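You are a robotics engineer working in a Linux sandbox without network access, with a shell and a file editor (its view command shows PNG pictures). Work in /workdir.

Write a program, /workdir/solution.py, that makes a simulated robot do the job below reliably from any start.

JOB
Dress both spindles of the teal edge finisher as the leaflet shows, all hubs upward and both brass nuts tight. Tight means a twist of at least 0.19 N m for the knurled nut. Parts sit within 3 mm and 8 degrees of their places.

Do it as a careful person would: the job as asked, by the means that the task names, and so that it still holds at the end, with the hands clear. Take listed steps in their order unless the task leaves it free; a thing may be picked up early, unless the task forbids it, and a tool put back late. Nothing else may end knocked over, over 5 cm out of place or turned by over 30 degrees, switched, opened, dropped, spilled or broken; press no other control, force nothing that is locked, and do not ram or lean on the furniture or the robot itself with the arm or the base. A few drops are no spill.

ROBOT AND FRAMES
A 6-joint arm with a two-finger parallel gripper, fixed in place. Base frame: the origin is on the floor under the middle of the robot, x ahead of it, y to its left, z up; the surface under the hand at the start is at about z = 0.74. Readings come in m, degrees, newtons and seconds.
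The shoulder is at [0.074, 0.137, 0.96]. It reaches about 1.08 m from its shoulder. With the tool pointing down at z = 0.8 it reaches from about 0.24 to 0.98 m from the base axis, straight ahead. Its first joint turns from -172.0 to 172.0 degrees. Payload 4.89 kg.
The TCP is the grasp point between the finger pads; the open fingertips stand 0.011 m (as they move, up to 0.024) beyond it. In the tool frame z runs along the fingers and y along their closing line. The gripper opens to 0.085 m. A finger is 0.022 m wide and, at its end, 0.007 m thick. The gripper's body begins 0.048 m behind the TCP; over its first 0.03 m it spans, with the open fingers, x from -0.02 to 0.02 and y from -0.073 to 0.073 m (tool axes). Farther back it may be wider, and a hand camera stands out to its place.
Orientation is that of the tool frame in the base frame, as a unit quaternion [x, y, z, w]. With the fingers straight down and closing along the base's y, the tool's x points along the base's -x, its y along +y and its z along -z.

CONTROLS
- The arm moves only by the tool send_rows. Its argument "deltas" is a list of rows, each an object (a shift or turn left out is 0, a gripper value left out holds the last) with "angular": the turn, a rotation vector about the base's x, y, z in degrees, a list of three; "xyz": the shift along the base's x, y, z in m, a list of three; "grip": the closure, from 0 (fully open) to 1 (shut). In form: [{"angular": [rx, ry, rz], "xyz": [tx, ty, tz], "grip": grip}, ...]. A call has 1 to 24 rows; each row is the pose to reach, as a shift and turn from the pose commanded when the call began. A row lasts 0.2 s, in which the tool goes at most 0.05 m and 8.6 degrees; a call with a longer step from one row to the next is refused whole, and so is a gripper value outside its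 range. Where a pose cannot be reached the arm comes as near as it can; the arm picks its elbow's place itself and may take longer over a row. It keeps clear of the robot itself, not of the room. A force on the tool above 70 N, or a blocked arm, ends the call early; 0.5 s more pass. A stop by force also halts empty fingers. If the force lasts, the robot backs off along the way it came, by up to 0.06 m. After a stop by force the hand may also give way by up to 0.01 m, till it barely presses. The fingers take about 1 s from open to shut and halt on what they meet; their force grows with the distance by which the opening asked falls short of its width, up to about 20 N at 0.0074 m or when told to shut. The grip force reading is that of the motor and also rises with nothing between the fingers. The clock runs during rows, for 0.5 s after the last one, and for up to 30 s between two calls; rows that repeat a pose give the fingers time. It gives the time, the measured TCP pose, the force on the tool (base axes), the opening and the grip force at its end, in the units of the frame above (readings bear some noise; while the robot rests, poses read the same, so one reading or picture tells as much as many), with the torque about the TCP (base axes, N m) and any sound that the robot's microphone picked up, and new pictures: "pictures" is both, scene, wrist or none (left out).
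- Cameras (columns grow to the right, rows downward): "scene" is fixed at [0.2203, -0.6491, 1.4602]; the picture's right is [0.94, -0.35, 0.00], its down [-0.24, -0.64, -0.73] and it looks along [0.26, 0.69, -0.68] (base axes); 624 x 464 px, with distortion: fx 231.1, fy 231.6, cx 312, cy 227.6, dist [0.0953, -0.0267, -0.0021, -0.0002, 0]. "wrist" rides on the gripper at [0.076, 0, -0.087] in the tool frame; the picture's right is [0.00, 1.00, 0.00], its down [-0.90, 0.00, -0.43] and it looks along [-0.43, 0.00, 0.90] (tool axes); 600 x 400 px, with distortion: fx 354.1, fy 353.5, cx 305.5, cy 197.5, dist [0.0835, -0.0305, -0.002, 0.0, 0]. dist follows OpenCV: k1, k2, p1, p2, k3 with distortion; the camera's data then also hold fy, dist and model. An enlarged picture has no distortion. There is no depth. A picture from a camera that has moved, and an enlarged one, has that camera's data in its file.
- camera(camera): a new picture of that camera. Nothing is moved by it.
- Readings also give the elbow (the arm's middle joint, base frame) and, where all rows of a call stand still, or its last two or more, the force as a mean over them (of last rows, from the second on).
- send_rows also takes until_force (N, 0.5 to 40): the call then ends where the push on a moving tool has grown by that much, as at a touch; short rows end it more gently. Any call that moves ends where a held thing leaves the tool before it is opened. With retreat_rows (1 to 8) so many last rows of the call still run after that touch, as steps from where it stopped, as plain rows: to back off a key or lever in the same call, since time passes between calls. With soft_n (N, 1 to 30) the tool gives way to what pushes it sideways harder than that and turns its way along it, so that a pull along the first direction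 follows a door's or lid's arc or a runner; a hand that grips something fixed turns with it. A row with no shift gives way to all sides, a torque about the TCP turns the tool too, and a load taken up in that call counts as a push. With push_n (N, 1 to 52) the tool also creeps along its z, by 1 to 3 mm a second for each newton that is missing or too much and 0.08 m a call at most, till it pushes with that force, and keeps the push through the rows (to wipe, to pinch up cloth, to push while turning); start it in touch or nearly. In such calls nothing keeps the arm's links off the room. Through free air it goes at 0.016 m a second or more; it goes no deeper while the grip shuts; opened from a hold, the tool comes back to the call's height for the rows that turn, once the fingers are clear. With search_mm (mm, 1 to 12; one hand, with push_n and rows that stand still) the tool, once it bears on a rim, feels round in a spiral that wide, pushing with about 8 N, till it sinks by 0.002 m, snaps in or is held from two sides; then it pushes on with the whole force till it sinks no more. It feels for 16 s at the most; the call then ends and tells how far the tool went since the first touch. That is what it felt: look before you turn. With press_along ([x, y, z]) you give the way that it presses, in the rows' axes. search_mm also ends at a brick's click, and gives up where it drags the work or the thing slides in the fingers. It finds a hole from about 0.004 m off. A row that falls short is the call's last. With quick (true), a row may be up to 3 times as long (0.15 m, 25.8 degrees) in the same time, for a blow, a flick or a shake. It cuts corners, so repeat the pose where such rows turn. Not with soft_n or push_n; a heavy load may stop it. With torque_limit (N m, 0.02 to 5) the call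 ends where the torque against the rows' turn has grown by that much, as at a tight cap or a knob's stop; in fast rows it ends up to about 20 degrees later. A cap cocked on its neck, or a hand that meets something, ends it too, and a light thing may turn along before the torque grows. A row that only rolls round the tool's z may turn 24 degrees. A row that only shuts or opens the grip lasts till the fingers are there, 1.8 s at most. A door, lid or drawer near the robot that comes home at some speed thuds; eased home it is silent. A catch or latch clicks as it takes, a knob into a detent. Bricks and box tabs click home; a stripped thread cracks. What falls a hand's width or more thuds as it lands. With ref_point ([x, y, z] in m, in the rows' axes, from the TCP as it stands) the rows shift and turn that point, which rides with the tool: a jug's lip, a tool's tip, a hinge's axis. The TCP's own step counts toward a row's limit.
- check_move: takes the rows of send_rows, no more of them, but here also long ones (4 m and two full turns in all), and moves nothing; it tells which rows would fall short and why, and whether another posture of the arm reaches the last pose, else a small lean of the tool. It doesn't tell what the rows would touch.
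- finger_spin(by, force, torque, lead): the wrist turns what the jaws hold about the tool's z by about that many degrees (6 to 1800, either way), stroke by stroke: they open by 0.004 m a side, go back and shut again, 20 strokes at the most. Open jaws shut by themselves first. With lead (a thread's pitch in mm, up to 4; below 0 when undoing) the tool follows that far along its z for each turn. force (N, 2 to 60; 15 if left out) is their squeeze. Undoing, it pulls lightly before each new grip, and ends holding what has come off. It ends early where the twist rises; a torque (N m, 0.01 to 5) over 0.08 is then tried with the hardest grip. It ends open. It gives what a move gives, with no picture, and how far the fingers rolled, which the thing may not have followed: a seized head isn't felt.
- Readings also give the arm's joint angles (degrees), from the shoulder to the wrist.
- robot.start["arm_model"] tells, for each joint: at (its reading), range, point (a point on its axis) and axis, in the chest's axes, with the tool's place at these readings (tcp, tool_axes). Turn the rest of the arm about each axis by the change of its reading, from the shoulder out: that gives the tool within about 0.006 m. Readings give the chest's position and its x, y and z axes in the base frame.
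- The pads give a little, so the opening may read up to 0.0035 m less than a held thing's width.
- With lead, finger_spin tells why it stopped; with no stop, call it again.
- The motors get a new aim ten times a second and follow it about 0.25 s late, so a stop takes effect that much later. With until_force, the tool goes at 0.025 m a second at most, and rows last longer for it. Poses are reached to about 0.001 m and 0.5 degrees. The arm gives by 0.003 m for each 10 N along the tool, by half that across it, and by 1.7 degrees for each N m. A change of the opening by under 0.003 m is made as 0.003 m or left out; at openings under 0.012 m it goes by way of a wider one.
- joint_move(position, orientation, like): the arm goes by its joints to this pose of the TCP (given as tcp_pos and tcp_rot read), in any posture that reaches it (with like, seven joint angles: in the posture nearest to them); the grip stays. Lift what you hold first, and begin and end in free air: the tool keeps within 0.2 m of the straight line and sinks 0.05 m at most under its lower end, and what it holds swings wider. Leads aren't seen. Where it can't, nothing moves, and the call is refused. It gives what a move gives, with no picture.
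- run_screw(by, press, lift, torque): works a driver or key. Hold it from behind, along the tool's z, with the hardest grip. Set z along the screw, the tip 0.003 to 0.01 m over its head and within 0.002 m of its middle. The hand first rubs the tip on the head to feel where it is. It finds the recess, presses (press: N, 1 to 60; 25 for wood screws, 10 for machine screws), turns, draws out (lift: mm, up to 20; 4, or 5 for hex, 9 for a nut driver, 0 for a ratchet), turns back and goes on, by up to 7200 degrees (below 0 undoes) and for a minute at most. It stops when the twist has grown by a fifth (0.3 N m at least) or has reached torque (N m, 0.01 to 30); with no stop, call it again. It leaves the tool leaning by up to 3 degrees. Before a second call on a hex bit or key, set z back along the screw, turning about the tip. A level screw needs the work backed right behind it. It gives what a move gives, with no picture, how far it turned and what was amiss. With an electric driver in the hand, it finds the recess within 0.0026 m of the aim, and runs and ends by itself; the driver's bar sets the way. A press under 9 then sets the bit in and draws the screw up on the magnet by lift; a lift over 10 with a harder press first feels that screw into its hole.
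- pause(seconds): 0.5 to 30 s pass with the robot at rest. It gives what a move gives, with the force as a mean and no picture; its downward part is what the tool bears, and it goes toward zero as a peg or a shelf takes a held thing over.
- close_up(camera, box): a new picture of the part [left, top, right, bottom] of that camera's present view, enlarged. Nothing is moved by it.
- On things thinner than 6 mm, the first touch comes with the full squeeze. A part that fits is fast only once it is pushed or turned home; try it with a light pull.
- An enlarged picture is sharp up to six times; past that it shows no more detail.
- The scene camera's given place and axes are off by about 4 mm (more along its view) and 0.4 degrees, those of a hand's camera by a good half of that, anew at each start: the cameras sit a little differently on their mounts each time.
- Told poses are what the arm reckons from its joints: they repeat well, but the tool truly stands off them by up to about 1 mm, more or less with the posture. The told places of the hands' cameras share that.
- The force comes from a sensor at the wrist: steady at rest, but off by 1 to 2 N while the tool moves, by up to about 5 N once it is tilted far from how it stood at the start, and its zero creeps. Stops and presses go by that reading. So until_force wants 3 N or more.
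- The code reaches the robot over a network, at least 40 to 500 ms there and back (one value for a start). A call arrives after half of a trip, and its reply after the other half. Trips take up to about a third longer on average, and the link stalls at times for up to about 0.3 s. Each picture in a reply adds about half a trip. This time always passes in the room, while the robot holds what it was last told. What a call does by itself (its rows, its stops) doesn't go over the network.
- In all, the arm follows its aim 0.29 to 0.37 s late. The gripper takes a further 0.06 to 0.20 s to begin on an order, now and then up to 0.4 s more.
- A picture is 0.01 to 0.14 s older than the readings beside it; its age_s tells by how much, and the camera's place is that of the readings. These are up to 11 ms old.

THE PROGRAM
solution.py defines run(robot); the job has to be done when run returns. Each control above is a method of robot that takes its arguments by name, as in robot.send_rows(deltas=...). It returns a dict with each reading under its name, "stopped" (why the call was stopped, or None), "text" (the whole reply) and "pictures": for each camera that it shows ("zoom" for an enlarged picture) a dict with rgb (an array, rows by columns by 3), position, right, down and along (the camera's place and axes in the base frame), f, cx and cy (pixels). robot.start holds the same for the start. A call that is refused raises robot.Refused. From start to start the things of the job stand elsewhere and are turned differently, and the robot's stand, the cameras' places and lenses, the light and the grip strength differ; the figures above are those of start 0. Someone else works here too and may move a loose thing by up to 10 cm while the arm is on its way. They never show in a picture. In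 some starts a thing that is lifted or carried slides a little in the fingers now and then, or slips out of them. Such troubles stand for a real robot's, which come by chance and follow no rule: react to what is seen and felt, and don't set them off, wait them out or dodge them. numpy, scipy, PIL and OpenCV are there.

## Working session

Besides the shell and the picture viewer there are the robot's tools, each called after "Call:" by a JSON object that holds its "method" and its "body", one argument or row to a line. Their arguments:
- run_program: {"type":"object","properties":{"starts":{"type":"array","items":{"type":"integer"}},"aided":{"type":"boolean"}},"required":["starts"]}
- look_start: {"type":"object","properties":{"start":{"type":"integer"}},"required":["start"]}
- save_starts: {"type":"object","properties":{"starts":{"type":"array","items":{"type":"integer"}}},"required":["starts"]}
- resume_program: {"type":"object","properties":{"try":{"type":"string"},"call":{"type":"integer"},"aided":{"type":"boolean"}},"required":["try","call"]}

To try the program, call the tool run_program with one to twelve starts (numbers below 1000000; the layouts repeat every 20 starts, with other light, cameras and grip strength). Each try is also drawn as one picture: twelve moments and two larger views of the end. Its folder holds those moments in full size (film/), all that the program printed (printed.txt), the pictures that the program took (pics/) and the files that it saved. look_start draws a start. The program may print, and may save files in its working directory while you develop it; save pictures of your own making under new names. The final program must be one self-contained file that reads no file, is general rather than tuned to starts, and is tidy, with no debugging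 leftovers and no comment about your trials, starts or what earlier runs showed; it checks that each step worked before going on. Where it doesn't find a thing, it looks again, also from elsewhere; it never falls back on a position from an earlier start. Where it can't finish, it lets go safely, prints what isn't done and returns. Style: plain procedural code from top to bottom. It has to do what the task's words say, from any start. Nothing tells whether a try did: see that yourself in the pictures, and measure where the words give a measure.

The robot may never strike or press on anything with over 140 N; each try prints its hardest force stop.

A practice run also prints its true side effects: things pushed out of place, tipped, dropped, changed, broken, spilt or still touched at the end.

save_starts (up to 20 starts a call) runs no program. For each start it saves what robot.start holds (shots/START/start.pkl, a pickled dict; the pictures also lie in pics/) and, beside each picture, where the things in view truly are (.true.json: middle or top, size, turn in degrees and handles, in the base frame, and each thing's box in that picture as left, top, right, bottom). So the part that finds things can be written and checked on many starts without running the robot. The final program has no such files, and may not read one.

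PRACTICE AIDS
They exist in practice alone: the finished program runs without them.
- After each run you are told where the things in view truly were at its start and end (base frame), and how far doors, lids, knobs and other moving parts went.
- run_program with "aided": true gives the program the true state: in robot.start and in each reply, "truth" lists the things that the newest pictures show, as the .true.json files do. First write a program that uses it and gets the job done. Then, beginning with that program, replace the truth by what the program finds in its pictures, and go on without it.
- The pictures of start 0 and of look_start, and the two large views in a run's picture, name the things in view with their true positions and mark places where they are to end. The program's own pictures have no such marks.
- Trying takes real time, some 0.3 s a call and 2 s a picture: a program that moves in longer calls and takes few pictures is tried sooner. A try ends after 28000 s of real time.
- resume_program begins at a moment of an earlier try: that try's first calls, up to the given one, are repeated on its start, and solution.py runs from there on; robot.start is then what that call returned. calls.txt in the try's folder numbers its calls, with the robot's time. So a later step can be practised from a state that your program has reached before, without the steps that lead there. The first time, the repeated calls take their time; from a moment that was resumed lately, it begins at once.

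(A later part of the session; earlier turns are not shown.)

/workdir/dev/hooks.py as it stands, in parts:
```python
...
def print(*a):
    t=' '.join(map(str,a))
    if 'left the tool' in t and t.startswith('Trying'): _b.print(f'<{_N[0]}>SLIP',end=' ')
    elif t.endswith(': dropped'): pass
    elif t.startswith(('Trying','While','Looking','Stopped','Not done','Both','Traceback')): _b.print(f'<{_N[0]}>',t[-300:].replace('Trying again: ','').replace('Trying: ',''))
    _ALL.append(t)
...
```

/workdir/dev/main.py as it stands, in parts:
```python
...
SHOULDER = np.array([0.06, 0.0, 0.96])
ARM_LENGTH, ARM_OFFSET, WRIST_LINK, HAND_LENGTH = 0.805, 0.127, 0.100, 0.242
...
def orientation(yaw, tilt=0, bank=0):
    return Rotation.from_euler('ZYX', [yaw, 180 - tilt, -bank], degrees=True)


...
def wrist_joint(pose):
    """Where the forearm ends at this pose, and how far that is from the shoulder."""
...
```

```bash
cd /workdir && sed -n 800,1200p dev/main.py
```

```text
    for _ in range(16):
        entry = max((entry for entry in job.loose if entry.kind == kind),
                    key=lambda entry: entry.score - 0.25 * entry.misses, default=None)
        if entry is None or entry.score - 0.25 * entry.misses < 0.2:
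            if sweeps == 3:
                break
            look_around(job, kind, sweeps)
            sweeps += 1
            continue
        entry.misses += 1
        travel(job, pulled_into_reach(pose_at(entry.xy, job.table + CARRY, bearing(entry.xy))))
        set_opening(job, FULL_OPENING)
        list_parts(job, [colour_chart(job, wide_picture(job))])
        if any(entry is other for other in job.loose) and (
                entry.settled and measure_flat(job, entry, 0.009) or measure_fallen(job, entry)):
            entry.misses -= 1
            return entry
    raise Setback(f'no {kind} is to be seen')


def pad_pose(point, depth, width, yaw, tilt, lean=0):
    """The pose that has a point between the pads, so far over their lowest corner along an axis with that lean."""
    edge = 1 if tilt >= lean else -1
    inset = np.interp(abs(tilt - lean), [10, 20, 39, 45, 62], [0.011, 0.0055, 0.0025, 0.0025, -0.004])
    in_tool = [0.011 * edge, 0, finger_reach(width)] + orientation(0, tilt - lean).inv().apply([edge * inset, 0, depth])
    return np.r_[point - orientation(yaw, tilt).apply(in_tool), yaw, tilt, 0]


def side_grasp(kind, middle, axis, yaw, tilt):
    """A grasp across the hub or, if a small part is far from upright, across its whole width; and its cost."""
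    part, lean = PARTS[kind], np.degrees(np.arctan2(-axis[:2] @ direction(yaw), axis[2]))
    relative = wrap(tilt - lean, 360)
    if axis[2] < 0.8 and 'wheel' not in kind:
        point = middle + axis * np.mean(cylinders(kind)[0][1:])
        depth = min(point[2] - middle[2] + resting_height(kind, axis) - 0.002, 0.012)
        width, slack, pose = 2 * part.radius, 0.004, pad_pose(point, depth, 2 * part.radius, yaw, tilt)
    elif abs(relative) < 47:
        width, slack = 2 * part.hub, min(part.height - part.grip - 0.005, 0.008)
        pose = pad_pose(middle, part.height / 2 - part.grip, width, yaw, tilt, lean)
    else:
        return None
    rest = np.clip(relative, min(TILTS), max(TILTS))
    left = abs(relative - rest)
    if left > 64:  # it would not topple upright, so it is only shifted
        rest, left = tilt, 200
    cost = 0 if tilt == lean == 0 else 100 + abs(tilt) + 2 * left
    return cost, Grasp(pose, width, width + 0.012, slack, np.zeros(2), (rest, 0), left == 0)


def edge_grasp(kind, middle, axis, yaw, bank):
    """A grasp with one finger under the rim of a wheel that lies hub down, for turning it over; and its cost."""
    part, inward = PARTS[kind], direction(yaw + np.copysign(90, bank))
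    outward = unit(np.cross(axis, np.cross(axis, np.r_[inward, 0])))
    corner = middle + axis * cylinders(kind)[0][2] + part.radius * outward - np.r_[0.007 * inward, 0.0105]
    if corner[2] < middle[2] - resting_height(kind, axis):
        return None
    in_tool = [0, -np.copysign(PINCH_OPENING / 2 + 0.007, bank), finger_reach(PINCH_OPENING)]
    pose = np.r_[corner - orientation(yaw, 0, bank).apply(in_tool), yaw, 0, bank]
    return 200, Grasp(pose, part.disc, PINCH_OPENING, 0.004, 0.011 * inward, (0, -bank), False)


def plan_grasp(job, entry):
    """The best grasp of a loose part and its cost; a grasp that only serves to shift or right it costs more."""
    middle, ahead, options = middle_of(entry), bearing(entry.xy), []
    by_edge = 'wheel' in entry.kind and entry.axis[2] < -0.3
    for slant in (-PINCH_BANK, PINCH_BANK) if by_edge else TILTS:
        for turn in range(-175, 156, 5):
            across = abs(entry.axis[:2] @ direction(ahead + turn + (0 if by_edge else 90)))
            if across < 0.15 and -175 + 0.6 * abs(slant) <= turn <= 155 - 0.6 * abs(slant):
                plan = (edge_grasp if by_edge else side_grasp)(entry.kind, middle, entry.axis, ahead + turn, slant)
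                if plan:
                    cost, grasp = plan
                    repeats = sum(np.linalg.norm(tried[3:] - grasp.pose[3:]) < 20 for tried in entry.tried)
                    options.append((cost + 0.1 * abs(turn) + 100 * across + 400 * repeats, grasp.pose, grasp))
    best = options and least_crowded(job, options, options[0][2].opening, leave_out=entry.xy)
    return (best[0], best[2]) if best else (np.inf, None)


def reach_for(job, pose, opening, slack):
    """Brings the fingers down to a pose, or to no more than the slack over it."""
    travel(job, pose)
    set_opening(job, opening)
    move(job, pose, step=0.005, touch=5)
    if job.pose[2] - pose[2] > slack:
        raise Setback('the hand met something on its way down')


def lift(job, entry, grasp):
    """Closes the fingers on a part and raises it; higher if it is a wheel that hangs aslant."""
    set_opening(job, 0)
    if not holds(job, grasp.width):
        raise Setback(f'the fingers did not close on the {entry.kind}')
    job.held = SimpleNamespace(
        kind=entry.kind, grasp=grasp, middle=job.rotation.inv().apply(middle_of(entry) - job.pose[:3]),
        drop=job.reading['tcp_pos'][2] - entry.floor, spin=entry.spin - job.pose[3])
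    job.loose = [other for other in job.loose if other is not entry and np.linalg.norm(other.xy - entry.xy) > 0.025]
    job.carry = CARRY + 0.07 * ('wheel' in entry.kind and entry.axis[2] < 0.9)
    rise(job)


def push_clear(job, entry):
    """Pushes a part a little way with the shut fingers, towards more room."""
    part, middle, options = PARTS[entry.kind], middle_of(entry), []
    level = middle[2] - min(resting_height(entry.kind, entry.axis) - 0.002, 0.012)
    room = room_map(height_map(job, entry.xy) < level)
    for way in direction(np.arange(0, 360, 10)):
        start = np.r_[entry.xy - (part.radius + 0.015) * way, level]
        cramped = 5000 * max(part.radius + 0.03 - room[cells(entry.xy + 0.06 * way)], 0)
        options += [(cramped + 0.1 * abs(turn) + tilt, pad_pose(start, 0, 0, bearing(start) + turn, tilt), way)
                    for turn in range(-135, 136, 15) for tilt in (0, 20)]
    best = least_crowded(job, options, 0, leave_out=entry.xy)
    if best is None:
        entry.misses += 1
        return
    _, pose, way = best
    reach_for(job, pose, 0, 0.008)
    move(job, job.pose + np.r_[0.07 * way, 0, 0, 0, 0], step=0.005, touch=8)
    entry.xy, entry.tried = job.pose[:2] - pose[:2] + entry.xy, []


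def pick_up(job, kind):
    """Takes a loose part. Returns whether it is held upright, ready for a spindle."""
    entry = find_part(job, kind)
    cost, grasp = plan_grasp(job, entry)
    entry.settled = False
    if cost + 400 * len(entry.tried) > 1400:
        push_clear(job, entry)
        raise Setback(f'the {kind} could not be taken where it lay')
    entry.tried.append(grasp.pose)
    reach_for(job, grasp.pose, grasp.opening, grasp.slack)
    ready, slide = entry.axis[2] == 1 and grasp.pose[4] == 0, grasp.slide
    if ready:
        if not measure_flat(job, entry, 0.005):
            raise Setback(f'the {kind} is not between the fingers')
        slide = entry.xy - job.reading['tcp_pos'][:2]
    move(job, job.pose + np.r_[slide, 0, 0, 0, 0], step=0.005)
    lift(job, entry, grasp)
    return ready


def let_go(job, by=0.013):
    set_opening(job, job.reading['gripper_width'] + by)
    job.held, job.carry = None, CARRY


def put_down(job):
    """Sets the held part on a free spot of the table, as nearly upright as the hand can turn it."""
    held, part, options = job.held, PARTS[job.held.kind], []
    rise(job)
    for rank, spot in enumerate(free_spots(job)):
        for turn in range(-120, 121, 30):
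            angles = bearing(spot) + turn, *held.grasp.rest
            place = np.r_[spot, job.table + part.height / 2] - orientation(*angles).apply(held.middle)
            options.append((10 * rank + 0.1 * abs(turn), np.r_[place, angles], spot))
    best = least_crowded(job, options, held.grasp.opening)
    if best is None:
        raise Setback(f'there is no room for the {held.kind}')
    _, pose, spot = best
    travel(job, pose)
    move_to_height(job, pose[2] + 0.07, step=0.02)
    if move_to_height(job, pose[2] - 0.015, step=0.003, touch=4):
        raise Setback(f'the {held.kind} did not come to rest on the table')
    let_go(job, FULL_OPENING if pose[5] else 0.013)
    job.loose.append(loose_part(held.kind, spot, job.table, score=2.0, settled=held.grasp.level))
    rise(job)


def take_upright(job, kind):
    """Shifts and rights a part until it can be taken from straight above."""
    for _ in range(6):
        if pick_up(job, kind):
            return
        put_down(job)
    raise Setback(f'the {kind} cannot be taken upright')


def make_room(job, kind, side):
    """Moves the loose parts aside that the hand could no longer get at with this part on that spindle."""
    later = SimpleNamespace(**{**vars(job), 'dressed': {**job.dressed, side: [*job.dressed[side], kind]}})
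    for entry in list(job.loose):
        needed = any(entry.kind == wanted for wanted, _ in job.to_do[1:])
        if (needed and entry.score > 0.6 and np.linalg.norm(entry.xy - job.spindles[side]) < 0.2
                and plan_grasp(later, entry)[0] > 200 > plan_grasp(job, entry)[0]):
            entry.score += 2
            pick_up(job, entry.kind)
            put_down(job)


# ---------------------------------------------------------------- dressing a spindle

def seat_height(job, side):
    return job.table + FIRST_SEAT + sum(PARTS[kind].height for kind in job.dressed[side])


def measure_held(job):
    """The top face of the part in the fingers."""
    kind = job.held.kind
    top = np.array(job.reading['tcp_pos']) + [0, 0, PARTS[kind].height - job.held.drop]
    view = close_view(job, top, 0.02)
    face, match = best_outline(view, bore(kind), 0.008, [
        np.r_[top - [0, 0, sag], job.pose[3], pitch, 0] for sag in (0, 0.005) for pitch in (0, -8, 8)])
    face, share = fit_outline(view, bore(kind), face, rise_by=0.004, pitch_by=8)
    if match < 0.4 or share < 0.6:
        raise Setback(f'the {kind} does not sit well in the fingers')
    return face


def line_up(job, side, offset):
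    """Brings the held part level over a spindle, with its bore turned that far from the hexagon's likely turn."""
    held, spindle, aim = job.held, job.spindles[side], job.facing + offset
    yaw = bearing(spindle)
    if held.kind != 'nut':
        yaw += wrap(aim - held.spin - yaw, 60)
    move(job, pose_at(spindle, job.table + CARRY, yaw, job.pose[4]))
    for _ in range(4):
        face = measure_held(job)
        held.drop, held.spin = job.reading['tcp_pos'][2] - face[2] + PARTS[held.kind].height, face[5]
        turn = 0 if held.kind == 'nut' else wrap(aim - face[3] - face[5], 60)
        lean = face[4] if abs(face[4]) > 1.5 else 0
        move(job, job.pose + np.r_[spindle - face[:2], 0, turn, lean, 0])
        if abs(turn) < 2 and lean == 0:
            return
    raise Setback(f'the {held.kind} keeps shifting in the fingers')


def slide_on(job, side):
    """Lowers the held part down a spindle and lets go; where it is held up, lifts it and lines it up anew."""
    held, tip = job.held, job.table + TIP[side]
    if held.kind == 'nut':
        rest, engaged = tip - NUT_LEAD_IN, tip - NUT_LEAD_IN + 0.002
    else:
        rest, engaged = seat_height(job, side), tip - THREAD - 0.004
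    for offset in (0, 0, 10, -10, 20, -20, 30):
        line_up(job, side, offset)
        move_to_height(job, max(rest + held.drop - 0.004, tip - PALM + 0.003), step=0.003, touch=7)
        if job.pose[2] - held.drop < engaged:
            let_go(job)
            return
        rise(job)
    raise Setback(f'the {held.kind} does not go on the spindle')


def tighten(job, side):
    """Runs the nut between the open fingers down its spindle until it is tight."""
    move(job, pose_at(job.spindles[side], job.pose[2], job.pose[3]))
    for _ in range(6):
        job.reading = job.robot.finger_spin(by=1080, lead=NUT_PITCH, torque=NUT_TWIST, force=20)
        take_over_pose(job)
        stopped = job.reading['stopped'] or ''
        slipped_at = re.search(r'at about ([\d.]+) N m', stopped)
        if 'rose to the torque' in stopped or slipped_at and float(slipped_at[1]) > 0.21:
            return
        if stopped and not slipped_at:
            raise Setback(stopped)
    raise Setback('the nut does not come tight')


def height_on_spindle(job, kind, side):
    """Looks at a spindle. Returns the height of this part's underside there, or None if it is not on it."""
    part, spindle, seat, tip = PARTS[kind], job.spindles[side], seat_height(job, side), job.table + TIP[side]
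    travel(job, pose_at(spindle - 0.03 * direction(bearing(spindle)), tip, bearing(spindle)))
    set_opening(job, FULL_OPENING)
    view = close_view(job, np.r_[spindle, (seat + tip) / 2 + part.height], 0.05)
    outline = bore(kind) if kind == 'nut' else circle(part.hub - 0.0002)
    face, match = best_outline(view, outline, 0.0005, [
        np.r_[spindle, level + part.height, 0, 0, 0] for level in np.arange(seat - 0.002, tip + 0.002, 0.001)])
    _, green, blue = np.median(sample(view, in_room(face, circle(0.011).points)[None])[0], 0)
    if match < 0.4 or kind == 'nut' and blue > 0.6 * green:
        return None
    return face[2] - part.height


def free_hand(job):
    """Leaves the hand empty and raised. Returns whether it had lost a part."""
    for _ in range(3):
        try:
            job.reading = job.robot.pause(seconds=0.5)
            lost = job.held is not None and not holds(job, job.held.grasp.width)
            if job.held is None or lost:
                let_go(job)
                rise(job)
            else:
                put_down(job)
            return lost
        except Setback as setback:
            print('While backing off:', setback)
    raise Setback('the hand cannot be freed')


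def dress(job, kind, side):
    """Fits one part, and looks at the spindle after each attempt."""
    part, spindle, height = PARTS[kind], job.spindles[side], None
    for _ in range(15):
        done = lost = False
        try:
            if height is None:
                make_room(job, kind, side)
                take_upright(job, kind)
                slide_on(job, side)
            else:
                _, grasp = side_grasp(kind, np.r_[spindle, height + part.height / 2], UP, bearing(spindle), 0)
                reach_for(job, grasp.pose, grasp.opening, grasp.slack)
                if kind != 'nut':
                    lift(job, loose_part(kind, spindle, height, 0), grasp)
                    slide_on(job, side)
            if kind == 'nut':
                tighten(job, side)
            rise(job)
            done = True
        except Setback as setback:
            print('Trying again:', setback)
            lost = free_hand(job)
        height = height_on_spindle(job, kind, side)
        if height is not None and height < seat_height(job, side) + 0.0015 and (done or kind != 'nut'):
            job.dressed[side].append(kind)
            return
        if height is None and (lost or done):
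            look_around(job, kind, 0)
    raise Setback(f'the {kind} could not be fitted on the {side} spindle')


def run(robot):
    job = SimpleNamespace(robot=robot, reading=robot.start, table=0.74, camera_error=np.zeros(6), held=None,
                          carry=CARRY, first_pictures=None, leaflet=np.zeros(GRID.shape[:2], np.uint8), loose=[],
                          to_do=list(STEPS), dressed={'left': [], 'right': []})
    take_over_pose(job)
    job.camera = as_view(robot.start['pictures']['wrist'])
    job.camera.position = job.rotation.inv().apply(job.camera.position - job.pose[:3])
    job.camera.axes = job.rotation.inv().apply(job.camera.axes)
    try:
        get_bearings(job)
        while job.to_do:
            dress(job, *job.to_do[0])
            job.to_do.pop(0)
        move_to_height(job, job.table + CARRY + 0.05)
        print('Both spindles are dressed and both nuts are tight.')
    except Setback as setback:
        print('Stopped:', setback)
        print('Not done:', ', '.join(f'{kind} ({side})' for kind, side in job.to_do))
```

```bash
cd /workdir && cat dev/hooks.py dev/build.sh dev/exp11.py dev/resume.py dev/ed.py dev/expbase.py; ls runs | tail -20
```

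```text
# ---- development hooks
import time as _time, pickle as _pickle, traceback as _tb
_N=[0]; _TRUTH=[None]; _ALL=[]
import builtins as _b
def print(*a):
    t=' '.join(map(str,a))
    if 'left the tool' in t and t.startswith('Trying'): _b.print(f'<{_N[0]}>SLIP',end=' ')
    elif t.endswith(': dropped'): pass
    elif t.startswith(('Trying','While','Looking','Stopped','Not done','Both','Traceback')): _b.print(f'<{_N[0]}>',t[-300:].replace('Trying again: ','').replace('Trying: ',''))
    _ALL.append(t)
def _f(v):
    if isinstance(v,np.ndarray): return str(np.round(v,4).tolist())
    if isinstance(v,(float,np.floating)): return f'{v:.4f}'
    if isinstance(v,(tuple,list)): return '('+', '.join(_f(x) for x in v)+')'
    if isinstance(v,SimpleNamespace): return '{'+', '.join(f'{k}={_f(x)}' for k,x in vars(v).items() if k in('kind','xy','score','floor','drop','spin','axis','settled','misses'))+'}'
    return str(v)
def _trace(name,args=True):
    g=globals()[name]
    def w(*a,**k):
        r=g(*a,**k)
        print(f'  [{_N[0]}] {name}',_f([x for x in a if isinstance(x,str)]) if args else '','->',_f(r))
        return r
    globals()[name]=w
for _n in ('fit_outline','plan_grasp','free_spots','height_on_spindle','measure_held','find_part'): _trace(_n)
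_trace('best_outline'); _trace('measure_flat'); _trace('measure_fallen'); _trace('fit_pose')
class _Robot:
    def __init__(s,r): s.r=r; s.start=r.start; s.Refused=r.Refused
    def __getattr__(s,n):
        def call(**k):
            _N[0]+=1
            r=getattr(s.r,n)(**k)
            if r.get('truth') and n in('camera','close_up'):
                _TRUTH[0]=r['truth']
                if n=='close_up': print(f'  [{_N[0]}] truth',[(t['name'],t['centre'],t['yaw'],t['tilt']) for t in r['truth'] if 'centre' in t and t['name']!='leaflet'][:4])
            if n=='finger_spin': print(f'  [{_N[0]}] spin',' | '.join(l for l in r['text'].split('\n') if not l.startswith(('joint','elbow','chest','tcp_rot'))))
            elif n=='send_rows' and (r['stopped'] or r.get('sound') or 'until_force' in k or 'grip' in k['deltas'][0]):
                print(f"  [{_N[0]}] t={r['t']} p={r['tcp_pos']} F={r['contact_force']} T={r['wrist_torque']} w={r['gripper_width']} g={r['grasp_force']}",(r['stopped'] or '').replace("the force on the tool changed by as much as was asked; the commanded pose now lies on the row's line, as far along as the tool got",'TOUCH'),r.get('sound') or '')
            return r
        return call
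_dress=dress
def dress(job,kind,side):
    _pickle.dump({k:v for k,v in vars(job).items() if k not in('robot','camera','reading','first_pictures')},open(f'job_{_N[0]}.pkl','wb'))
    print('=====',kind,side,'t',job.reading['t'],'call',_N[0]); return _dress(job,kind,side)
_gb=get_bearings
def get_bearings(job):
    _gb(job)
    print('table',_f(job.table),'spindles',_f(list(job.spindles.values())),'facing',_f(job.facing),'err',_f(job.camera_error),'bounds',_f(job.bounds))
    for e in job.loose: print('   ',_f(e))
    _pickle.dump({k:v for k,v in vars(job).items() if k not in('robot','camera','reading','first_pictures')},open('job.pkl','wb'))
_run=run
def run(robot):
    try: _run(_Robot(robot))
    except Exception: print(_tb.format_exc())
    open('log.txt','w').write('\n'.join(_ALL))
#!/bin/sh
cd /workdir
if [ "$1" = final ]; then cp dev/main.py solution.py; else cat dev/main.py dev/hooks.py > solution.py; fi
python3 -c "import ast;ast.parse(open('solution.py').read())" && wc -l solution.py

_rng=[None]; _dropped={}
_slide=slide_on
def slide_on(job,side):
    kind=job.held.kind; key=(kind,side); rng=_rng[0]; P=PARTS[kind]
    if key in _dropped or kind not in _KINDS: return _slide(job,side)
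    _dropped[key]=1; mid=(job.spindles['left']+job.spindles['right'])/2
    mode=rng.choice(_MODES)
    wheels=[e for e in job.loose if 'wheel' in e.kind and e.score>0.7 and in_reach(pose_at(e.xy,job.table+CARRY,0))]
    if mode=='wheel' and wheels:
        xy=wheels[rng.integers(len(wheels))].xy+rng.uniform(0.035,0.05+P.radius*0.4)*direction(rng.uniform(0,360)); z=0.09
    elif mode=='spindle':
        xy=job.spindles[side]+rng.uniform(0,0.004)*direction(rng.uniform(0,360)); z=0.215
    else:
        s=rng.choice([0,0,0,1,2,3]); u=rng.uniform(-1,1); out=rng.uniform(0.1,0.5)*P.radius if mode!='top' else -rng.uniform(0.015,0.04)
        xy=mid+[(-0.06-out,0.13*u),(0.06+out,0.13*u),(0.05*u,-0.138-out),(0.05*u,0.138+out)][s]; z=0.225 if mode=='top' or rng.random()<0.4 or any('wheel' in k for k in job.dressed['left']) else 0.11
    travel(job,pulled_into_reach(pose_at(xy,job.table+CARRY,bearing(xy)+(-175 if xy[0]>mid[0]+0.03 and z<0.2 else 0))))
    move_to_height(job,job.table+z,step=0.005,touch=4)
    set_opening(job,job.reading['gripper_width']+0.013); job.robot.pause(seconds=2.0); rise(job); set_opening(job,FULL_OPENING)
    T=job.robot.camera(camera='wrist').get('truth') or []
    print('Trying: DROPPED',kind,mode,*[(*t['centre'],t['tilt']) for t in T if kind in t['name'] and np.linalg.norm(t['centre'][:2]-xy)<0.2])
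    raise Setback('dropped')
_run2=run
def run(robot):
    _rng[0]=np.random.default_rng(int(abs(robot.start['tcp_pos'][0])*1e4)+_SEED); _run2(robot)

def run(robot):
    R=_Robot(robot)
    job=SimpleNamespace(**_pickle.load(open(_JOB,'rb'))); job.robot=R; job.reading=robot.start; job.held=None; job.carry=CARRY
    try:
        take_over_pose(job)
        job.camera=as_view(R.camera(camera='wrist')['pictures']['wrist'])
        job.camera.position = job.rotation.inv().apply(job.camera.position - job.pose[:3]); job.camera.axes = job.rotation.inv().apply(job.camera.axes)
        import json,glob
        def pic(f):
            c=json.load(open(f.replace('.png','.json'))); c['rgb']=cv2.imread(f)[:,:,::-1].copy(); return c
        job.first_pictures=[pic(f) for f in sorted(glob.glob(_JOB.rsplit('/',1)[0]+'/pics/0??_wrist.png'))[1:10]]
        _prepare(job)
        for _ in range(_STEPS):
            dress(job,*job.to_do[0]); job.to_do.pop(0)
    except Exception: print(_tb.format_exc())
    open('log.txt','w').write('\n'.join(_ALL))
import re
class Ed:
    def __init__(s,p='/workdir/dev/main.py'): s.p=p; s.s=open(p).read()
    def swap(s,name,new):
        i=s.s.index('def '+name+'('); m=re.search(r'\n\n\n(def |# ---)',s.s[i:]); j=i+m.start() if m else len(s.s)
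        s.s=s.s[:i]+new.strip('\n')+('' if m else '\n')+s.s[j:]
    def drop(s,name):
        i=s.s.index('def '+name+'('); m=re.search(r'\n\n\n(def |# ---)',s.s[i:]); s.s=s.s[:i]+s.s[i+m.start()+3:]
    def rep(s,a,b):
        assert s.s.count(a)==1,(s.s.count(a),a); s.s=s.s.replace(a,b)
    def save(s): open(s.p,'w').write(s.s)

def _job(robot):
    job = SimpleNamespace(robot=robot, reading=robot.start, table=0.74, camera_error=np.zeros(6), held=None, carry=CARRY, first_pictures=None,
                          leaflet=np.zeros(GRID.shape[:2], np.uint8), loose=[], to_do=list(STEPS),
                          dressed={'left': [], 'right': []})
    take_over_pose(job)
    job.camera = as_view(robot.start['pictures']['wrist'])
    job.camera.position = job.rotation.inv().apply(job.camera.position - job.pose[:3])
    job.camera.axes = job.rotation.inv().apply(job.camera.axes)
    return job
def run(robot):
    try: _exp(_Robot(robot))
    except Exception: print(_tb.format_exc())
    open('log.txt','w').write('\n'.join(_ALL))
026_start200
026_start202
026_start204
026_start205
026_start210
026_start212
027_start200
027_start202
027_start204
027_start205
027_start210
027_start212
028_start200
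029_start200
030_start201
030_start202
030_start203
030_start204
030_start205
030_start206
```

```bash
cd /workdir && grep -n -B6 "fell short" runs/030_start20[1-6]/log.txt runs/029_start200/log.txt runs/028_start200/log.txt | cut -c1-330 | head -80; ls runs/030_start206; grep -n "DROPPED" runs/030_start206/log.txt
```

```text
runs/030_start201/log.txt-73-  [92] truth [('steel flange', [0.422, -0.052, 0.747], -164.0, 180), ('bristle wheel', [0.694, 0.087, 0.755], -19.0, 0), ('grooved burnisher', [0.584, 0.305, 0.754], -106.0, 0), ('steel flange', [0.47, -0.588, 0.747], 153.0, 0)]
runs/030_start201/log.txt-74-  [94] truth [('steel flange', [0.422, -0.052, 0.747], -164.0, 180), ('bristle wheel', [0.694, 0.087, 0.755], -19.0, 0), ('grooved burnisher', [0.584, 0.305, 0.754], -106.0, 0), ('steel flange', [0.47, -0.588, 0.747], 153.0, 0)]
runs/030_start201/log.txt-75-  [94] fit_pose (flange) -> (0.7153, [0.4219, -0.0522, 0.7458], [0.0194, -0.0071, -0.9998])
runs/030_start201/log.txt-76-  [94] measure_fallen () -> True
runs/030_start201/log.txt-77-  [94] find_part (flange) -> {kind=flange, xy=[0.4219, -0.0522], floor=0.7396, axis=[-0.0, -0.0, -1.0], spin=0, score=0.9503, settled=False, misses=0}
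runs/030_start201/log.txt-78-  [94] plan_grasp () -> (285.0000, ([0.4166, -0.0436, 0.7629, -58.2014, 56.0, 0.0], 0.0480, 0.0600, 0.0040, [0.0, 0.0], (-62.0000, 0), False))
runs/030_start201/log.txt:79:Trying again: the arm fell short of a pose
--
runs/030_start201/log.txt-540-  [697] fit_pose (nut) -> (0.6976, [0.4409, -0.1856, 0.7466], [-0.0223, -0.0004, -0.9998])
runs/030_start201/log.txt-541-  [697] measure_fallen () -> True
runs/030_start201/log.txt-542-  [697] find_part (nut) -> {kind=nut, xy=[0.4409, -0.1856], floor=0.7396, axis=[-0.0, -0.0, -1.0], spin=0, score=0.8798, settled=False, misses=0}
runs/030_start201/log.txt-543-  [697] plan_grasp () -> (281.0000, ([0.4297, -0.1823, 0.764, -15.9722, 56.0, 0.0], 0.0340, 0.0460, 0.0040, [0.0, 0.0], (-62.0000, 0), False))
runs/030_start201/log.txt-544-  [699] t=1559.0 p=[0.4297, -0.1866, 0.9651] F=[-0.4, -0.1, 0.7] T=[0.04, 0.04, -0.07] w=0.0464 g=0.1  
runs/030_start201/log.txt-545-  [700] t=1559.9 p=[0.4297, -0.1866, 0.9651] F=[-0.3, -0.4, 0.5] T=[0.06, 0.03, -0.04] w=0.0464 g=0.1  
runs/030_start201/log.txt:546:Trying again: the arm fell short of a pose
--
runs/030_start201/log.txt-556-  [714] fit_pose (nut) -> (0.7015, [0.4409, -0.1856, 0.7468], [-0.0107, 0.0012, -0.9999])
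runs/030_start201/log.txt-557-  [714] measure_fallen () -> True
runs/030_start201/log.txt-558-  [714] find_part (nut) -> {kind=nut, xy=[0.4409, -0.1856], floor=0.7396, axis=[-0.0, -0.0, -1.0], spin=0, score=0.8798, settled=False, misses=0}
runs/030_start201/log.txt-559-  [714] plan_grasp () -> (283.0000, ([0.4292, -0.1864, 0.764, 4.0281, 56.0, 0.0], 0.0340, 0.0460, 0.0040, [0.0, 0.0], (-62.0000, 0), False))
runs/030_start201/log.txt-560-  [716] t=1594.2 p=[0.4296, -0.1861, 0.9638] F=[-0.8, -0.8, 0.6] T=[0.08, 0.04, 0.0] w=0.0464 g=0.1  
runs/030_start201/log.txt-561-  [717] t=1597.2 p=[0.4297, -0.1861, 0.9162] F=[0.1, 0.0, 0.9] T=[0.0, 0.14, -0.1] w=0.0464 g=0.0  
runs/030_start201/log.txt:562:Trying again: the arm fell short of a pose
--
runs/030_start203/log.txt-100-  [136] measure_fallen () -> True
runs/030_start203/log.txt-101-  [136] find_part (flange) -> {kind=flange, xy=[0.5528, -0.0854], floor=0.7396, axis=[-0.0, -0.0, -1.0], spin=0, score=0.9515, settled=False, misses=0}
runs/030_start203/log.txt-102-  [136] plan_grasp () -> (282.0000, ([0.5429, -0.0872, 0.7629, 10.1726, 56.0, 0.0], 0.0480, 0.0600, 0.0040, [0.0, 0.0], (-62.0000, 0), False))
runs/030_start203/log.txt-103-  [138] t=285.1 p=[0.5426, -0.0873, 0.9644] F=[-2.9, -2.6, 0.5] T=[0.19, -0.18, 0.38] w=0.0601 g=0.0  
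runs/030_start203/log.txt-104-  [139] t=290.7 p=[0.5422, -0.0871, 0.8464] F=[-3.7, -2.3, 0.8] T=[0.16, -0.22, 0.35] w=0.0601 g=0.1  
runs/030_start203/log.txt-105-  [140] t=294.3 p=[0.5426, -0.0871, 0.7838] F=[-3.2, -2.4, 0.9] T=[0.16, -0.17, 0.36] w=0.0601 g=0.1  
runs/030_start203/log.txt:106:Trying again: the arm fell short of a pose
calls.txt
film
film.png
job.pkl
job_112.pkl
job_285.pkl
job_374.pkl
job_42.pkl
job_446.pkl
job_577.pkl
log.txt
pics
printed.txt
solution.py
59:Trying: DROPPED flange edge (0.656, -0.201, 0.747, 0)
151:Trying: DROPPED flange edge (0.767, -0.075, 0.809, 0) (0.68, -0.109, 0.747, 0)
230:Trying: DROPPED bristle wheel wheel (0.593, -0.358, 0.772, 21)
295:Trying: DROPPED burnisher edge (0.773, -0.333, 0.756, 175)
352:Trying: DROPPED cotton wheel edge (0.915, -0.045, 0.754, 180)
443:Trying: DROPPED felt wheel spindle (0.768, -0.236, 0.901, 50)
```

```bash
cd /workdir && cat > dev/t18.py <<'E'
import sys; sys.path.insert(0,'dev')
from main import *
for p in [(0.4166,-0.0436,0.965,-58.2,56,0),(0.4297,-0.1823,0.965,-15.97,56,0),(0.4297,-0.1866,0.9651,-15.97,56,0),(0.4297,-0.1823,0.764,-15.97,56,0),(0.4292,-0.1864,0.9162,4,56,0),(0.4292,-0.1864,0.88,4,56,0),(0.4292,-0.1864,0.764,4,56,0),(0.5429,-0.0872,0.7838,10.2,56,0),(0.5429,-0.0872,0.7629,10.2,56,0),(0.5429,-0.0872,0.965,10.2,56,0)]:
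    p=np.array(p); j,d=wrist_joint(p); c=p[:3]-HAND_LENGTH*orientation(*p[3:]).apply([0,0,1])
    print(p,'joint',j.round(3),round(d,3),'centre r',np.hypot(*(c-SHOULDER)[:2]).round(3),c.round(3))
E
python3 dev/t18.py; sed -n 138,142p runs/030_start203/calls.txt | cut -c1-400; sed -n 95,97p runs/030_start201/calls.txt | cut -c1-400; grep -n "plan_grasp" runs/030_start20[1-6]/log.txt runs/029*/log.txt | grep " 56.0" | cut -c1-220;  sed -n 436,460p runs/030_start206/log.txt | cut -c1-250
```

```text
[ 4.166e-01 -4.360e-02  9.650e-01 -5.820e+01  5.600e+01  0.000e+00] joint [0.232 0.127 1.039] 0.189 centre r 0.281 [0.311 0.127 1.1  ]
[  0.4297  -0.1823   0.965  -15.97    56.       0.    ] joint [ 0.212 -0.055  1.036] 0.126 centre r 0.218 [ 0.237 -0.127  1.1  ]
[  0.4297  -0.1866   0.9651 -15.97    56.       0.    ] joint [ 0.213 -0.058  1.036] 0.128 centre r 0.22 [ 0.237 -0.131  1.1  ]
[  0.4297  -0.1823   0.764  -15.97    56.       0.    ] joint [ 0.212 -0.055  0.835] 0.16 centre r 0.218 [ 0.237 -0.127  0.899]
[ 0.4292 -0.1864  0.9162  4.     56.      0.    ] joint [ 0.21  -0.104  1.033] 0.15 centre r 0.262 [ 0.229 -0.2    1.052]
[ 0.4292 -0.1864  0.88    4.     56.      0.    ] joint [ 0.21  -0.104  0.997] 0.136 centre r 0.262 [ 0.229 -0.2    1.015]
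[ 0.4292 -0.1864  0.764   4.     56.      0.    ] joint [ 0.21  -0.104  0.881] 0.153 centre r 0.262 [ 0.229 -0.2    0.899]
[ 0.5429 -0.0872  0.7838 10.2    56.      0.    ] joint [ 0.292 -0.065  0.857] 0.23 centre r 0.311 [ 0.345 -0.123  0.919]
[ 0.5429 -0.0872  0.7629 10.2    56.      0.    ] joint [ 0.292 -0.065  0.836] 0.24 centre r 0.311 [ 0.345 -0.123  0.898]
[ 0.5429 -0.0872  0.965  10.2    56.      0.    ] joint [ 0.292 -0.065  1.038] 0.22 centre r 0.311 [ 0.345 -0.123  1.1  ]
138 285.1 s send_rows
139 290.7 s send_rows
140 294.3 s send_rows
141 295.4 s pause
142 296.8 s send_rows
95 181.6 s send_rows
96 182.7 s pause
97 183.6 s send_rows
runs/030_start201/log.txt:78:  [94] plan_grasp () -> (285.0000, ([0.4166, -0.0436, 0.7629, -58.2014, 56.0, 0.0], 0.0480, 0.0600, 0.0040, [0.0, 0.0], (-62.0000, 0), False))
runs/030_start201/log.txt:86:  [100] plan_grasp () -> (287.0000, ([0.4199, -0.0422, 0.7629, -78.2014, 56.0, 0.0], 0.0480, 0.0600, 0.0040, [0.0, 0.0], (-62.0000, 0), False))
runs/030_start201/log.txt:87:  [100] plan_grasp () -> (287.0000, ([0.4199, -0.0422, 0.7629, -78.2014, 56.0, 0.0], 0.0480, 0.0600, 0.0040, [0.0, 0.0], (-62.0000, 0), False))
runs/030_start201/log.txt:95:  [109] plan_grasp () -> (287.5000, ([0.4206, -0.042, 0.7629, -83.1844, 56.0, 0.0], 0.0480, 0.0600, 0.0040, [0.0, 0.0], (-62.0000, 0), False))
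runs/030_start201/log.txt:502:  [628] plan_grasp () -> (283.0000, ([0.508, -0.6133, 0.764, -23.4067, 56.0, 0.0], 0.0340, 0.0460, 0.0040, [0.0, 0.0], (-62.0000, 0), False))
runs/030_start201/log.txt:543:  [697] plan_grasp () -> (281.0000, ([0.4297, -0.1823, 0.764, -15.9722, 56.0, 0.0], 0.0340, 0.0460, 0.0040, [0.0, 0.0], (-62.0000, 0), False))
runs/030_start201/log.txt:559:  [714] plan_grasp () -> (283.0000, ([0.4292, -0.1864, 0.764, 4.0281, 56.0, 0.0], 0.0340, 0.0460, 0.0040, [0.0, 0.0], (-62.0000, 0), False))
runs/030_start201/log.txt:575:  [732] plan_grasp () -> (284.5000, ([0.4372, -0.1744, 0.764, -70.9608, 56.0, 0.0], 0.0340, 0.0460, 0.0040, [0.0, 0.0], (-62.0000, 0), False))
runs/030_start202/log.txt:464:  [559] plan_grasp () -> (282.0000, ([0.5923, 0.2244, 0.7637, 43.2557, 56.0, 0.0], 0.0340, 0.0460, 0.0040, [0.0, 0.0], (-62.0000, 0), False))
runs/030_start203/log.txt:102:  [136] plan_grasp () -> (282.0000, ([0.5429, -0.0872, 0.7629, 10.1726, 56.0, 0.0], 0.0480, 0.0600, 0.0040, [0.0, 0.0], (-62.0000, 0), False))
runs/030_start203/log.txt:121:  [155] plan_grasp () -> (284.5000, ([0.5446, -0.0913, 0.7629, 35.1647, 56.0, 0.0], 0.0480, 0.0600, 0.0040, [0.0, 0.0], (-62.0000, 0), False))
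runs/030_start203/log.txt:580:  [722] plan_grasp () -> (282.0000, ([0.5868, -0.0487, 0.7639, 15.1498, 56.0, 0.0], 0.0340, 0.0460, 0.0040, [0.0, 0.0], (-62.0000, 0), False))
runs/030_start203/log.txt:621:  [792] plan_grasp () -> (283.0000, ([0.7677, -0.3128, 0.7639, 6.5895, 56.0, 0.0], 0.0340, 0.0460, 0.0040, [0.0, 0.0], (-62.0000, 0), False))
runs/030_start205/log.txt:78:  [94] plan_grasp () -> (285.0000, ([0.6725, 0.1911, 0.763, -33.3652, 56.0, 0.0], 0.0480, 0.0600, 0.0040, [0.0, 0.0], (-62.0000, 0), False))
  [586] truth [('steel flange', [0.767, -0.075, 0.809], -31.0, 0), ('bristle wheel', [0.767, -0.076, 0.831], -30.0, 0), ('grooved burnisher', [0.767, -0.076, 0.86], 150.0, 180), ('steel flange', [0.767, -0.225, 0.809], 90.0, 0)]
  [586] fit_outline () -> ([0.6372, -0.3677, 0.7652, 0.0, 0.0, -19.4268], 1.0000)
  [586] measure_flat () -> True
  [588] t=1164.5 p=[0.6369, -0.3676, 0.7779] F=[-0.3, 0.9, 0.3] T=[-0.07, -0.08, 0.0] w=0.0358 g=22.0  
  [591] t=1170.5 p=[0.7668, -0.2291, 0.9545] F=[0.0, 0.6, 0.1] T=[-0.05, -0.04, 0.0] w=0.0358 g=21.3  
  [592] t=1171.8 p=[0.7668, -0.2291, 0.9545] F=[0.2, 0.5, 0.6] T=[-0.04, 0.0, -0.01] w=0.0486 g=0.0  
  [595] t=1177.0 p=[0.7667, -0.2291, 0.9641] F=[0.5, 0.8, -0.1] T=[-0.07, 0.05, -0.04] w=0.0851 g=0.0  
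Trying: DROPPED felt wheel spindle (0.768, -0.236, 0.901, 50)
Trying again: dropped
  [598] t=1179.1 p=[0.7667, -0.2291, 0.9641] F=[0.1, 1.0, 0.0] T=[-0.1, 0.0, -0.02] w=0.0851 g=0.1  
  [600] t=1181.1 p=[0.7383, -0.2169, 0.9637] F=[0.0, 0.7, 0.1] T=[-0.05, -0.02, -0.01] w=0.0851 g=0.0  
  [601] truth [('steel flange', [0.767, -0.075, 0.809], -31.0, 0), ('bristle wheel', [0.767, -0.076, 0.831], -30.0, 0), ('grooved burnisher', [0.767, -0.076, 0.86], 150.0, 180), ('steel flange', [0.767, -0.225, 0.809], 90.0, 0)]
  [601] best_outline () -> ([0.7664, -0.2263, 0.8722, 0.0, 0.0, 0.0], 0.1444)
  [601] height_on_spindle (felt wheel, right) -> None
  [602] t=1182.4 p=[0.7383, -0.2169, 0.9638] F=[-0.2, 0.4, 0.0] T=[-0.01, -0.05, -0.01] w=0.0851 g=0.0  
  [621] plan_grasp () -> (0.0000, ([0.5934, -0.2123, 0.7649, -21.7042, 0.0, 0.0], 0.0260, 0.0380, 0.0055, [0.0, 0.0], (0.0000, 0), True))
  [623] t=1218.2 p=[0.8539, -0.214, 0.9638] F=[-0.4, 1.1, 0.5] T=[-0.13, -0.06, -0.02] w=0.0851 g=0.2  
  [626] truth [('steel flange', [0.767, -0.075, 0.809], -31.0, 0), ('bristle wheel', [0.767, -0.076, 0.831], -30.0, 0), ('grooved burnisher', [0.767, -0.076, 0.86], 150.0, 180), ('steel flange', [0.767, -0.225, 0.809], 90.0, 0)]
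  [628] truth [('steel flange', [0.767, -0.075, 0.809], -31.0, 0), ('bristle wheel', [0.767, -0.076, 0.831], -30.0, 0), ('grooved burnisher', [0.767, -0.076, 0.86], 150.0, 180), ('steel flange', [0.767, -0.225, 0.809], 90.0, 0)]
  [630] truth [('steel flange', [0.767, -0.075, 0.809], -31.0, 0), ('bristle wheel', [0.767, -0.076, 0.831], -30.0, 0), ('grooved burnisher', [0.767, -0.076, 0.86], 150.0, 180), ('steel flange', [0.767, -0.225, 0.809], 90.0, 0)]
  [630] fit_pose (felt wheel) -> (0.0744, [0.8312, -0.2011, 0.8366], [-0.9885, -0.1384, -0.0607])
  [630] measure_fallen () -> False
  [632] t=1241.5 p=[0.8408, -0.1221, 0.9645] F=[-0.5, 0.9, 0.2] T=[-0.11, -0.07, -0.01] w=0.0851 g=0.0  
  [635] truth [('steel flange', [0.767, -0.075, 0.809], -31.0, 0), ('bristle wheel', [0.767, -0.076, 0.831], -30.0, 0), ('grooved burnisher', [0.767, -0.076, 0.86], 150.0, 180), ('steel flange', [0.767, -0.225, 0.809], 90.0, 0)]
  [637] truth [('steel flange', [0.767, -0.075, 0.809], -31.0, 0), ('bristle wheel', [0.767, -0.076, 0.831], -30.0, 0), ('grooved burnisher', [0.767, -0.076, 0.86], 150.0, 180), ('steel flange', [0.767, -0.225, 0.809], 90.0, 0)]
```

```bash
cd /workdir && cat > dev/t18.py <<'E'
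import sys; sys.path.insert(0,'dev')
from main import *
np.set_printoptions(suppress=True)
for p in [(0.4199, -0.0422, 0.7629, -78.2014, 56.0, 0.0),(0.4206, -0.042, 0.7629, -83.1844, 56.0, 0.0),(0.4372, -0.1744, 0.764, -70.9608, 56.0, 0.0),(0.5446, -0.0913, 0.7629, 35.1647, 56.0, 0.0),(0.5868, -0.0487, 0.7639, 15.1498, 56.0, 0.0),(0.4166,-0.0436,0.7629,-58.2,56,0),(0.37,-0.04,1.12,0,0,0),(0.37,-0.04,0.965,0,0,0),(0.37,-0.04,0.76,0,0,0),(0.33,-0.0,0.965,0,0,0)]:
  for z in (p[2],0.965):
    p=np.array(p); p[2]=z; j,d=wrist_joint(p); c=p[:3]-HAND_LENGTH*orientation(*p[3:]).apply([0,0,1])
    print(p,'joint',j.round(3),round(d,3),'centre r',np.hypot(*(c-SHOULDER)[:2]).round(3),c.round(3))
E
python3 dev/t18.py; sed -n 78,100p runs/030_start201/log.txt | cut -c1-220; ls start0 start0/pics shots | head -40; ls dev
```

```text
[  0.4199  -0.0422   0.7629 -78.2014  56.       0.    ] joint [0.281 0.146 0.88 ] 0.245 centre r 0.354 [0.379 0.154 0.898]
[  0.4199  -0.0422   0.965  -78.2014  56.       0.    ] joint [0.281 0.146 1.083] 0.263 centre r 0.354 [0.379 0.154 1.1  ]
[  0.4206  -0.042    0.7629 -83.1844  56.       0.    ] joint [0.297 0.148 0.894] 0.258 centre r 0.372 [0.397 0.157 0.898]
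[  0.4206  -0.042    0.965  -83.1844  56.       0.    ] joint [0.297 0.148 1.096] 0.284 centre r 0.372 [0.397 0.157 1.1  ]
[  0.4372  -0.1744   0.764  -70.9608  56.       0.    ] joint [0.304 0.041 0.83 ] 0.249 centre r 0.312 [0.372 0.015 0.899]
[  0.4372  -0.1744   0.965  -70.9608  56.       0.    ] joint [0.304 0.041 1.031] 0.224 centre r 0.312 [0.372 0.015 1.1  ]
[ 0.5446 -0.0913  0.7629 35.1647 56.      0.    ] joint [ 0.32  -0.128  0.892] 0.269 centre r 0.382 [ 0.381 -0.207  0.898]
[ 0.5446 -0.0913  0.965  35.1647 56.      0.    ] joint [ 0.32  -0.128  1.094] 0.292 centre r 0.382 [ 0.381 -0.207  1.1  ]
[ 0.5868 -0.0487  0.7639 15.1498 56.      0.    ] joint [ 0.334 -0.055  0.833] 0.28 centre r 0.348 [ 0.393 -0.101  0.899]
[ 0.5868 -0.0487  0.965  15.1498 56.      0.    ] joint [ 0.334 -0.055  1.034] 0.26 centre r 0.348 [ 0.393 -0.101  1.1  ]
[  0.4166  -0.0436   0.7629 -58.2     56.       0.    ] joint [0.232 0.127 0.837] 0.212 centre r 0.281 [0.311 0.127 0.898]
[  0.4166  -0.0436   0.965  -58.2     56.       0.    ] joint [0.232 0.127 1.039] 0.189 centre r 0.281 [0.311 0.127 1.1  ]
[ 0.37 -0.04  1.12  0.    0.    0.  ] joint [0.285 0.012 1.362] 0.443 centre r 0.313 [ 0.37  -0.04   1.362]
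[ 0.37  -0.04   0.965  0.     0.     0.   ] joint [0.285 0.012 1.207] 0.309 centre r 0.313 [ 0.37  -0.04   1.207]
[ 0.37  -0.04   0.965  0.     0.     0.   ] joint [0.285 0.012 1.207] 0.309 centre r 0.313 [ 0.37  -0.04   1.207]
[ 0.37  -0.04   0.965  0.     0.     0.   ] joint [0.285 0.012 1.207] 0.309 centre r 0.313 [ 0.37  -0.04   1.207]
[ 0.37 -0.04  0.76  0.    0.    0.  ] joint [0.285 0.012 1.002] 0.19 centre r 0.313 [ 0.37  -0.04   1.002]
[ 0.37  -0.04   0.965  0.     0.     0.   ] joint [0.285 0.012 1.207] 0.309 centre r 0.313 [ 0.37  -0.04   1.207]
[ 0.33  -0.     0.965  0.     0.     0.   ] joint [0.242 0.047 1.207] 0.283 centre r 0.27 [ 0.33  -0.     1.207]
[ 0.33  -0.     0.965  0.     0.     0.   ] joint [0.242 0.047 1.207] 0.283 centre r 0.27 [ 0.33  -0.     1.207]
  [94] plan_grasp () -> (285.0000, ([0.4166, -0.0436, 0.7629, -58.2014, 56.0, 0.0], 0.0480, 0.0600, 0.0040, [0.0, 0.0], (-62.0000, 0), False))
Trying again: the arm fell short of a pose
  [97] t=183.6 p=[0.422, -0.0623, 0.9645] F=[0.4, -0.2, 1.0] T=[0.08, 0.15, -0.04] w=0.085 g=0.0  
  [99] t=186.8 p=[0.5871, -0.0715, 0.9643] F=[-0.3, -0.2, 0.4] T=[0.05, -0.05, -0.01] w=0.085 g=0.1  
  [100] truth [('steel flange', [0.422, -0.052, 0.747], -164.0, 180), ('bristle wheel', [0.694, 0.087, 0.755], -19.0, 0), ('grooved burnisher', [0.584, 0.305, 0.754], -106.0, 0), ('steel flange', [0.47, -0.588, 0.747], 1
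  [100] best_outline () -> ([0.6173, -0.0749, 0.8136, 0.0, 0.0, 0.0], 0.1121)
  [100] height_on_spindle (flange, left) -> None
  [100] plan_grasp () -> (0.0000, ([0.6931, 0.0867, 0.7826, 7.7963, 0.0, 0.0], 0.0360, 0.0480, 0.0055, [0.0, 0.0], (0.0000, 0), True))
  [100] plan_grasp () -> (287.0000, ([0.4199, -0.0422, 0.7629, -78.2014, 56.0, 0.0], 0.0480, 0.0600, 0.0040, [0.0, 0.0], (-62.0000, 0), False))
  [100] plan_grasp () -> (287.0000, ([0.4199, -0.0422, 0.7629, -78.2014, 56.0, 0.0], 0.0480, 0.0600, 0.0040, [0.0, 0.0], (-62.0000, 0), False))
  [102] t=190.8 p=[0.4223, -0.0523, 0.9643] F=[0.2, 1.1, 0.0] T=[-0.14, 0.02, -0.01] w=0.085 g=0.0  
  [105] truth [('steel flange', [0.422, -0.052, 0.747], -164.0, 180), ('bristle wheel', [0.694, 0.087, 0.755], -19.0, 0), ('grooved burnisher', [0.584, 0.305, 0.754], -106.0, 0), ('steel flange', [0.47, -0.588, 0.747], 1
  [107] truth [('steel flange', [0.422, -0.052, 0.747], -164.0, 180), ('bristle wheel', [0.694, 0.087, 0.755], -19.0, 0), ('grooved burnisher', [0.584, 0.305, 0.754], -106.0, 0), ('steel flange', [0.47, -0.588, 0.747], 1
  [109] truth [('steel flange', [0.422, -0.052, 0.747], -164.0, 180), ('bristle wheel', [0.694, 0.087, 0.755], -19.0, 0), ('grooved burnisher', [0.584, 0.305, 0.754], -106.0, 0), ('steel flange', [0.47, -0.588, 0.747], 1
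  [109] fit_pose (flange) -> (0.7062, [0.4218, -0.052, 0.7467], [0.0032, 0.0114, -0.9999])
  [109] measure_fallen () -> True
  [109] find_part (flange) -> {kind=flange, xy=[0.4218, -0.052], floor=0.7397, axis=[-0.0, -0.0, -1.0], spin=0, score=0.9503, settled=False, misses=0}
  [109] plan_grasp () -> (287.5000, ([0.4206, -0.042, 0.7629, -83.1844, 56.0, 0.0], 0.0480, 0.0600, 0.0040, [0.0, 0.0], (-62.0000, 0), False))
  [112] t=219.1 p=[0.4208, -0.0419, 0.9646] F=[1.3, 1.4, 2.6] T=[0.18, 0.1, -0.21] w=0.0601 g=0.1  
  [113] t=224.7 p=[0.4206, -0.042, 0.8463] F=[1.1, 1.0, 3.0] T=[0.27, 0.1, -0.18] w=0.0601 g=0.0  
  [114] t=229.0 p=[0.4208, -0.0417, 0.7649] F=[0.7, 0.7, 3.0] T=[0.28, 0.07, -0.15] w=0.0601 g=0.0 stopped in row 18: TOUCH 
  [116] t=232.2 p=[0.4209, -0.0416, 0.7651] F=[0.9, 0.7, 2.7] T=[0.25, 0.08, -0.16] w=0.0476 g=20.5  
  [117] free_spots () -> ([0.488, 0.072], [0.488, 0.152], [0.442, 0.218], [0.444, -0.292], [0.478, -0.042])
shots:
0
1
10
11
12
13
14
15
16
17
18
19
2
3
4
5
6
7
8
9

start0:
pics

start0/pics:
000_scene.json
000_scene.png
000_wrist.json
000_wrist.png
003_zoom.png
004_zoom.png
005_zoom.png
006_zoom.png
007_zoom.png
011_zoom.png
012_zoom.png
a.png
b.png
build.sh
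cal.pkl
cal.py
det.py
ed.py
exp1.py
exp10.py
exp11.py
exp2.py
exp3.py
exp4.py
exp5.py
exp6.py
exp7.py
exp8.py
exp9.py
expbase.py
exph.py
geo.py
hooks.py
layouts.pkl
leaf.png
lib0.py
m_scene0.png
m_scene1.png
m_wrist0.png
m_wrist1.png
main.py
main_v1.py
main_v2.py
main_v3.py
mont.py
o101.png
o107.png
odd.py
pics.py
resume.py
sheet.py
sp.png
stats.py
t1.py
t10.py
t11.py
t12.py
t13.py
t14.py
t15.py
t16.py
t17.py
t18.py
t2.py
t3.py
t4.py
t5.py
t6.py
t7.py
t8.py
t9.py
```

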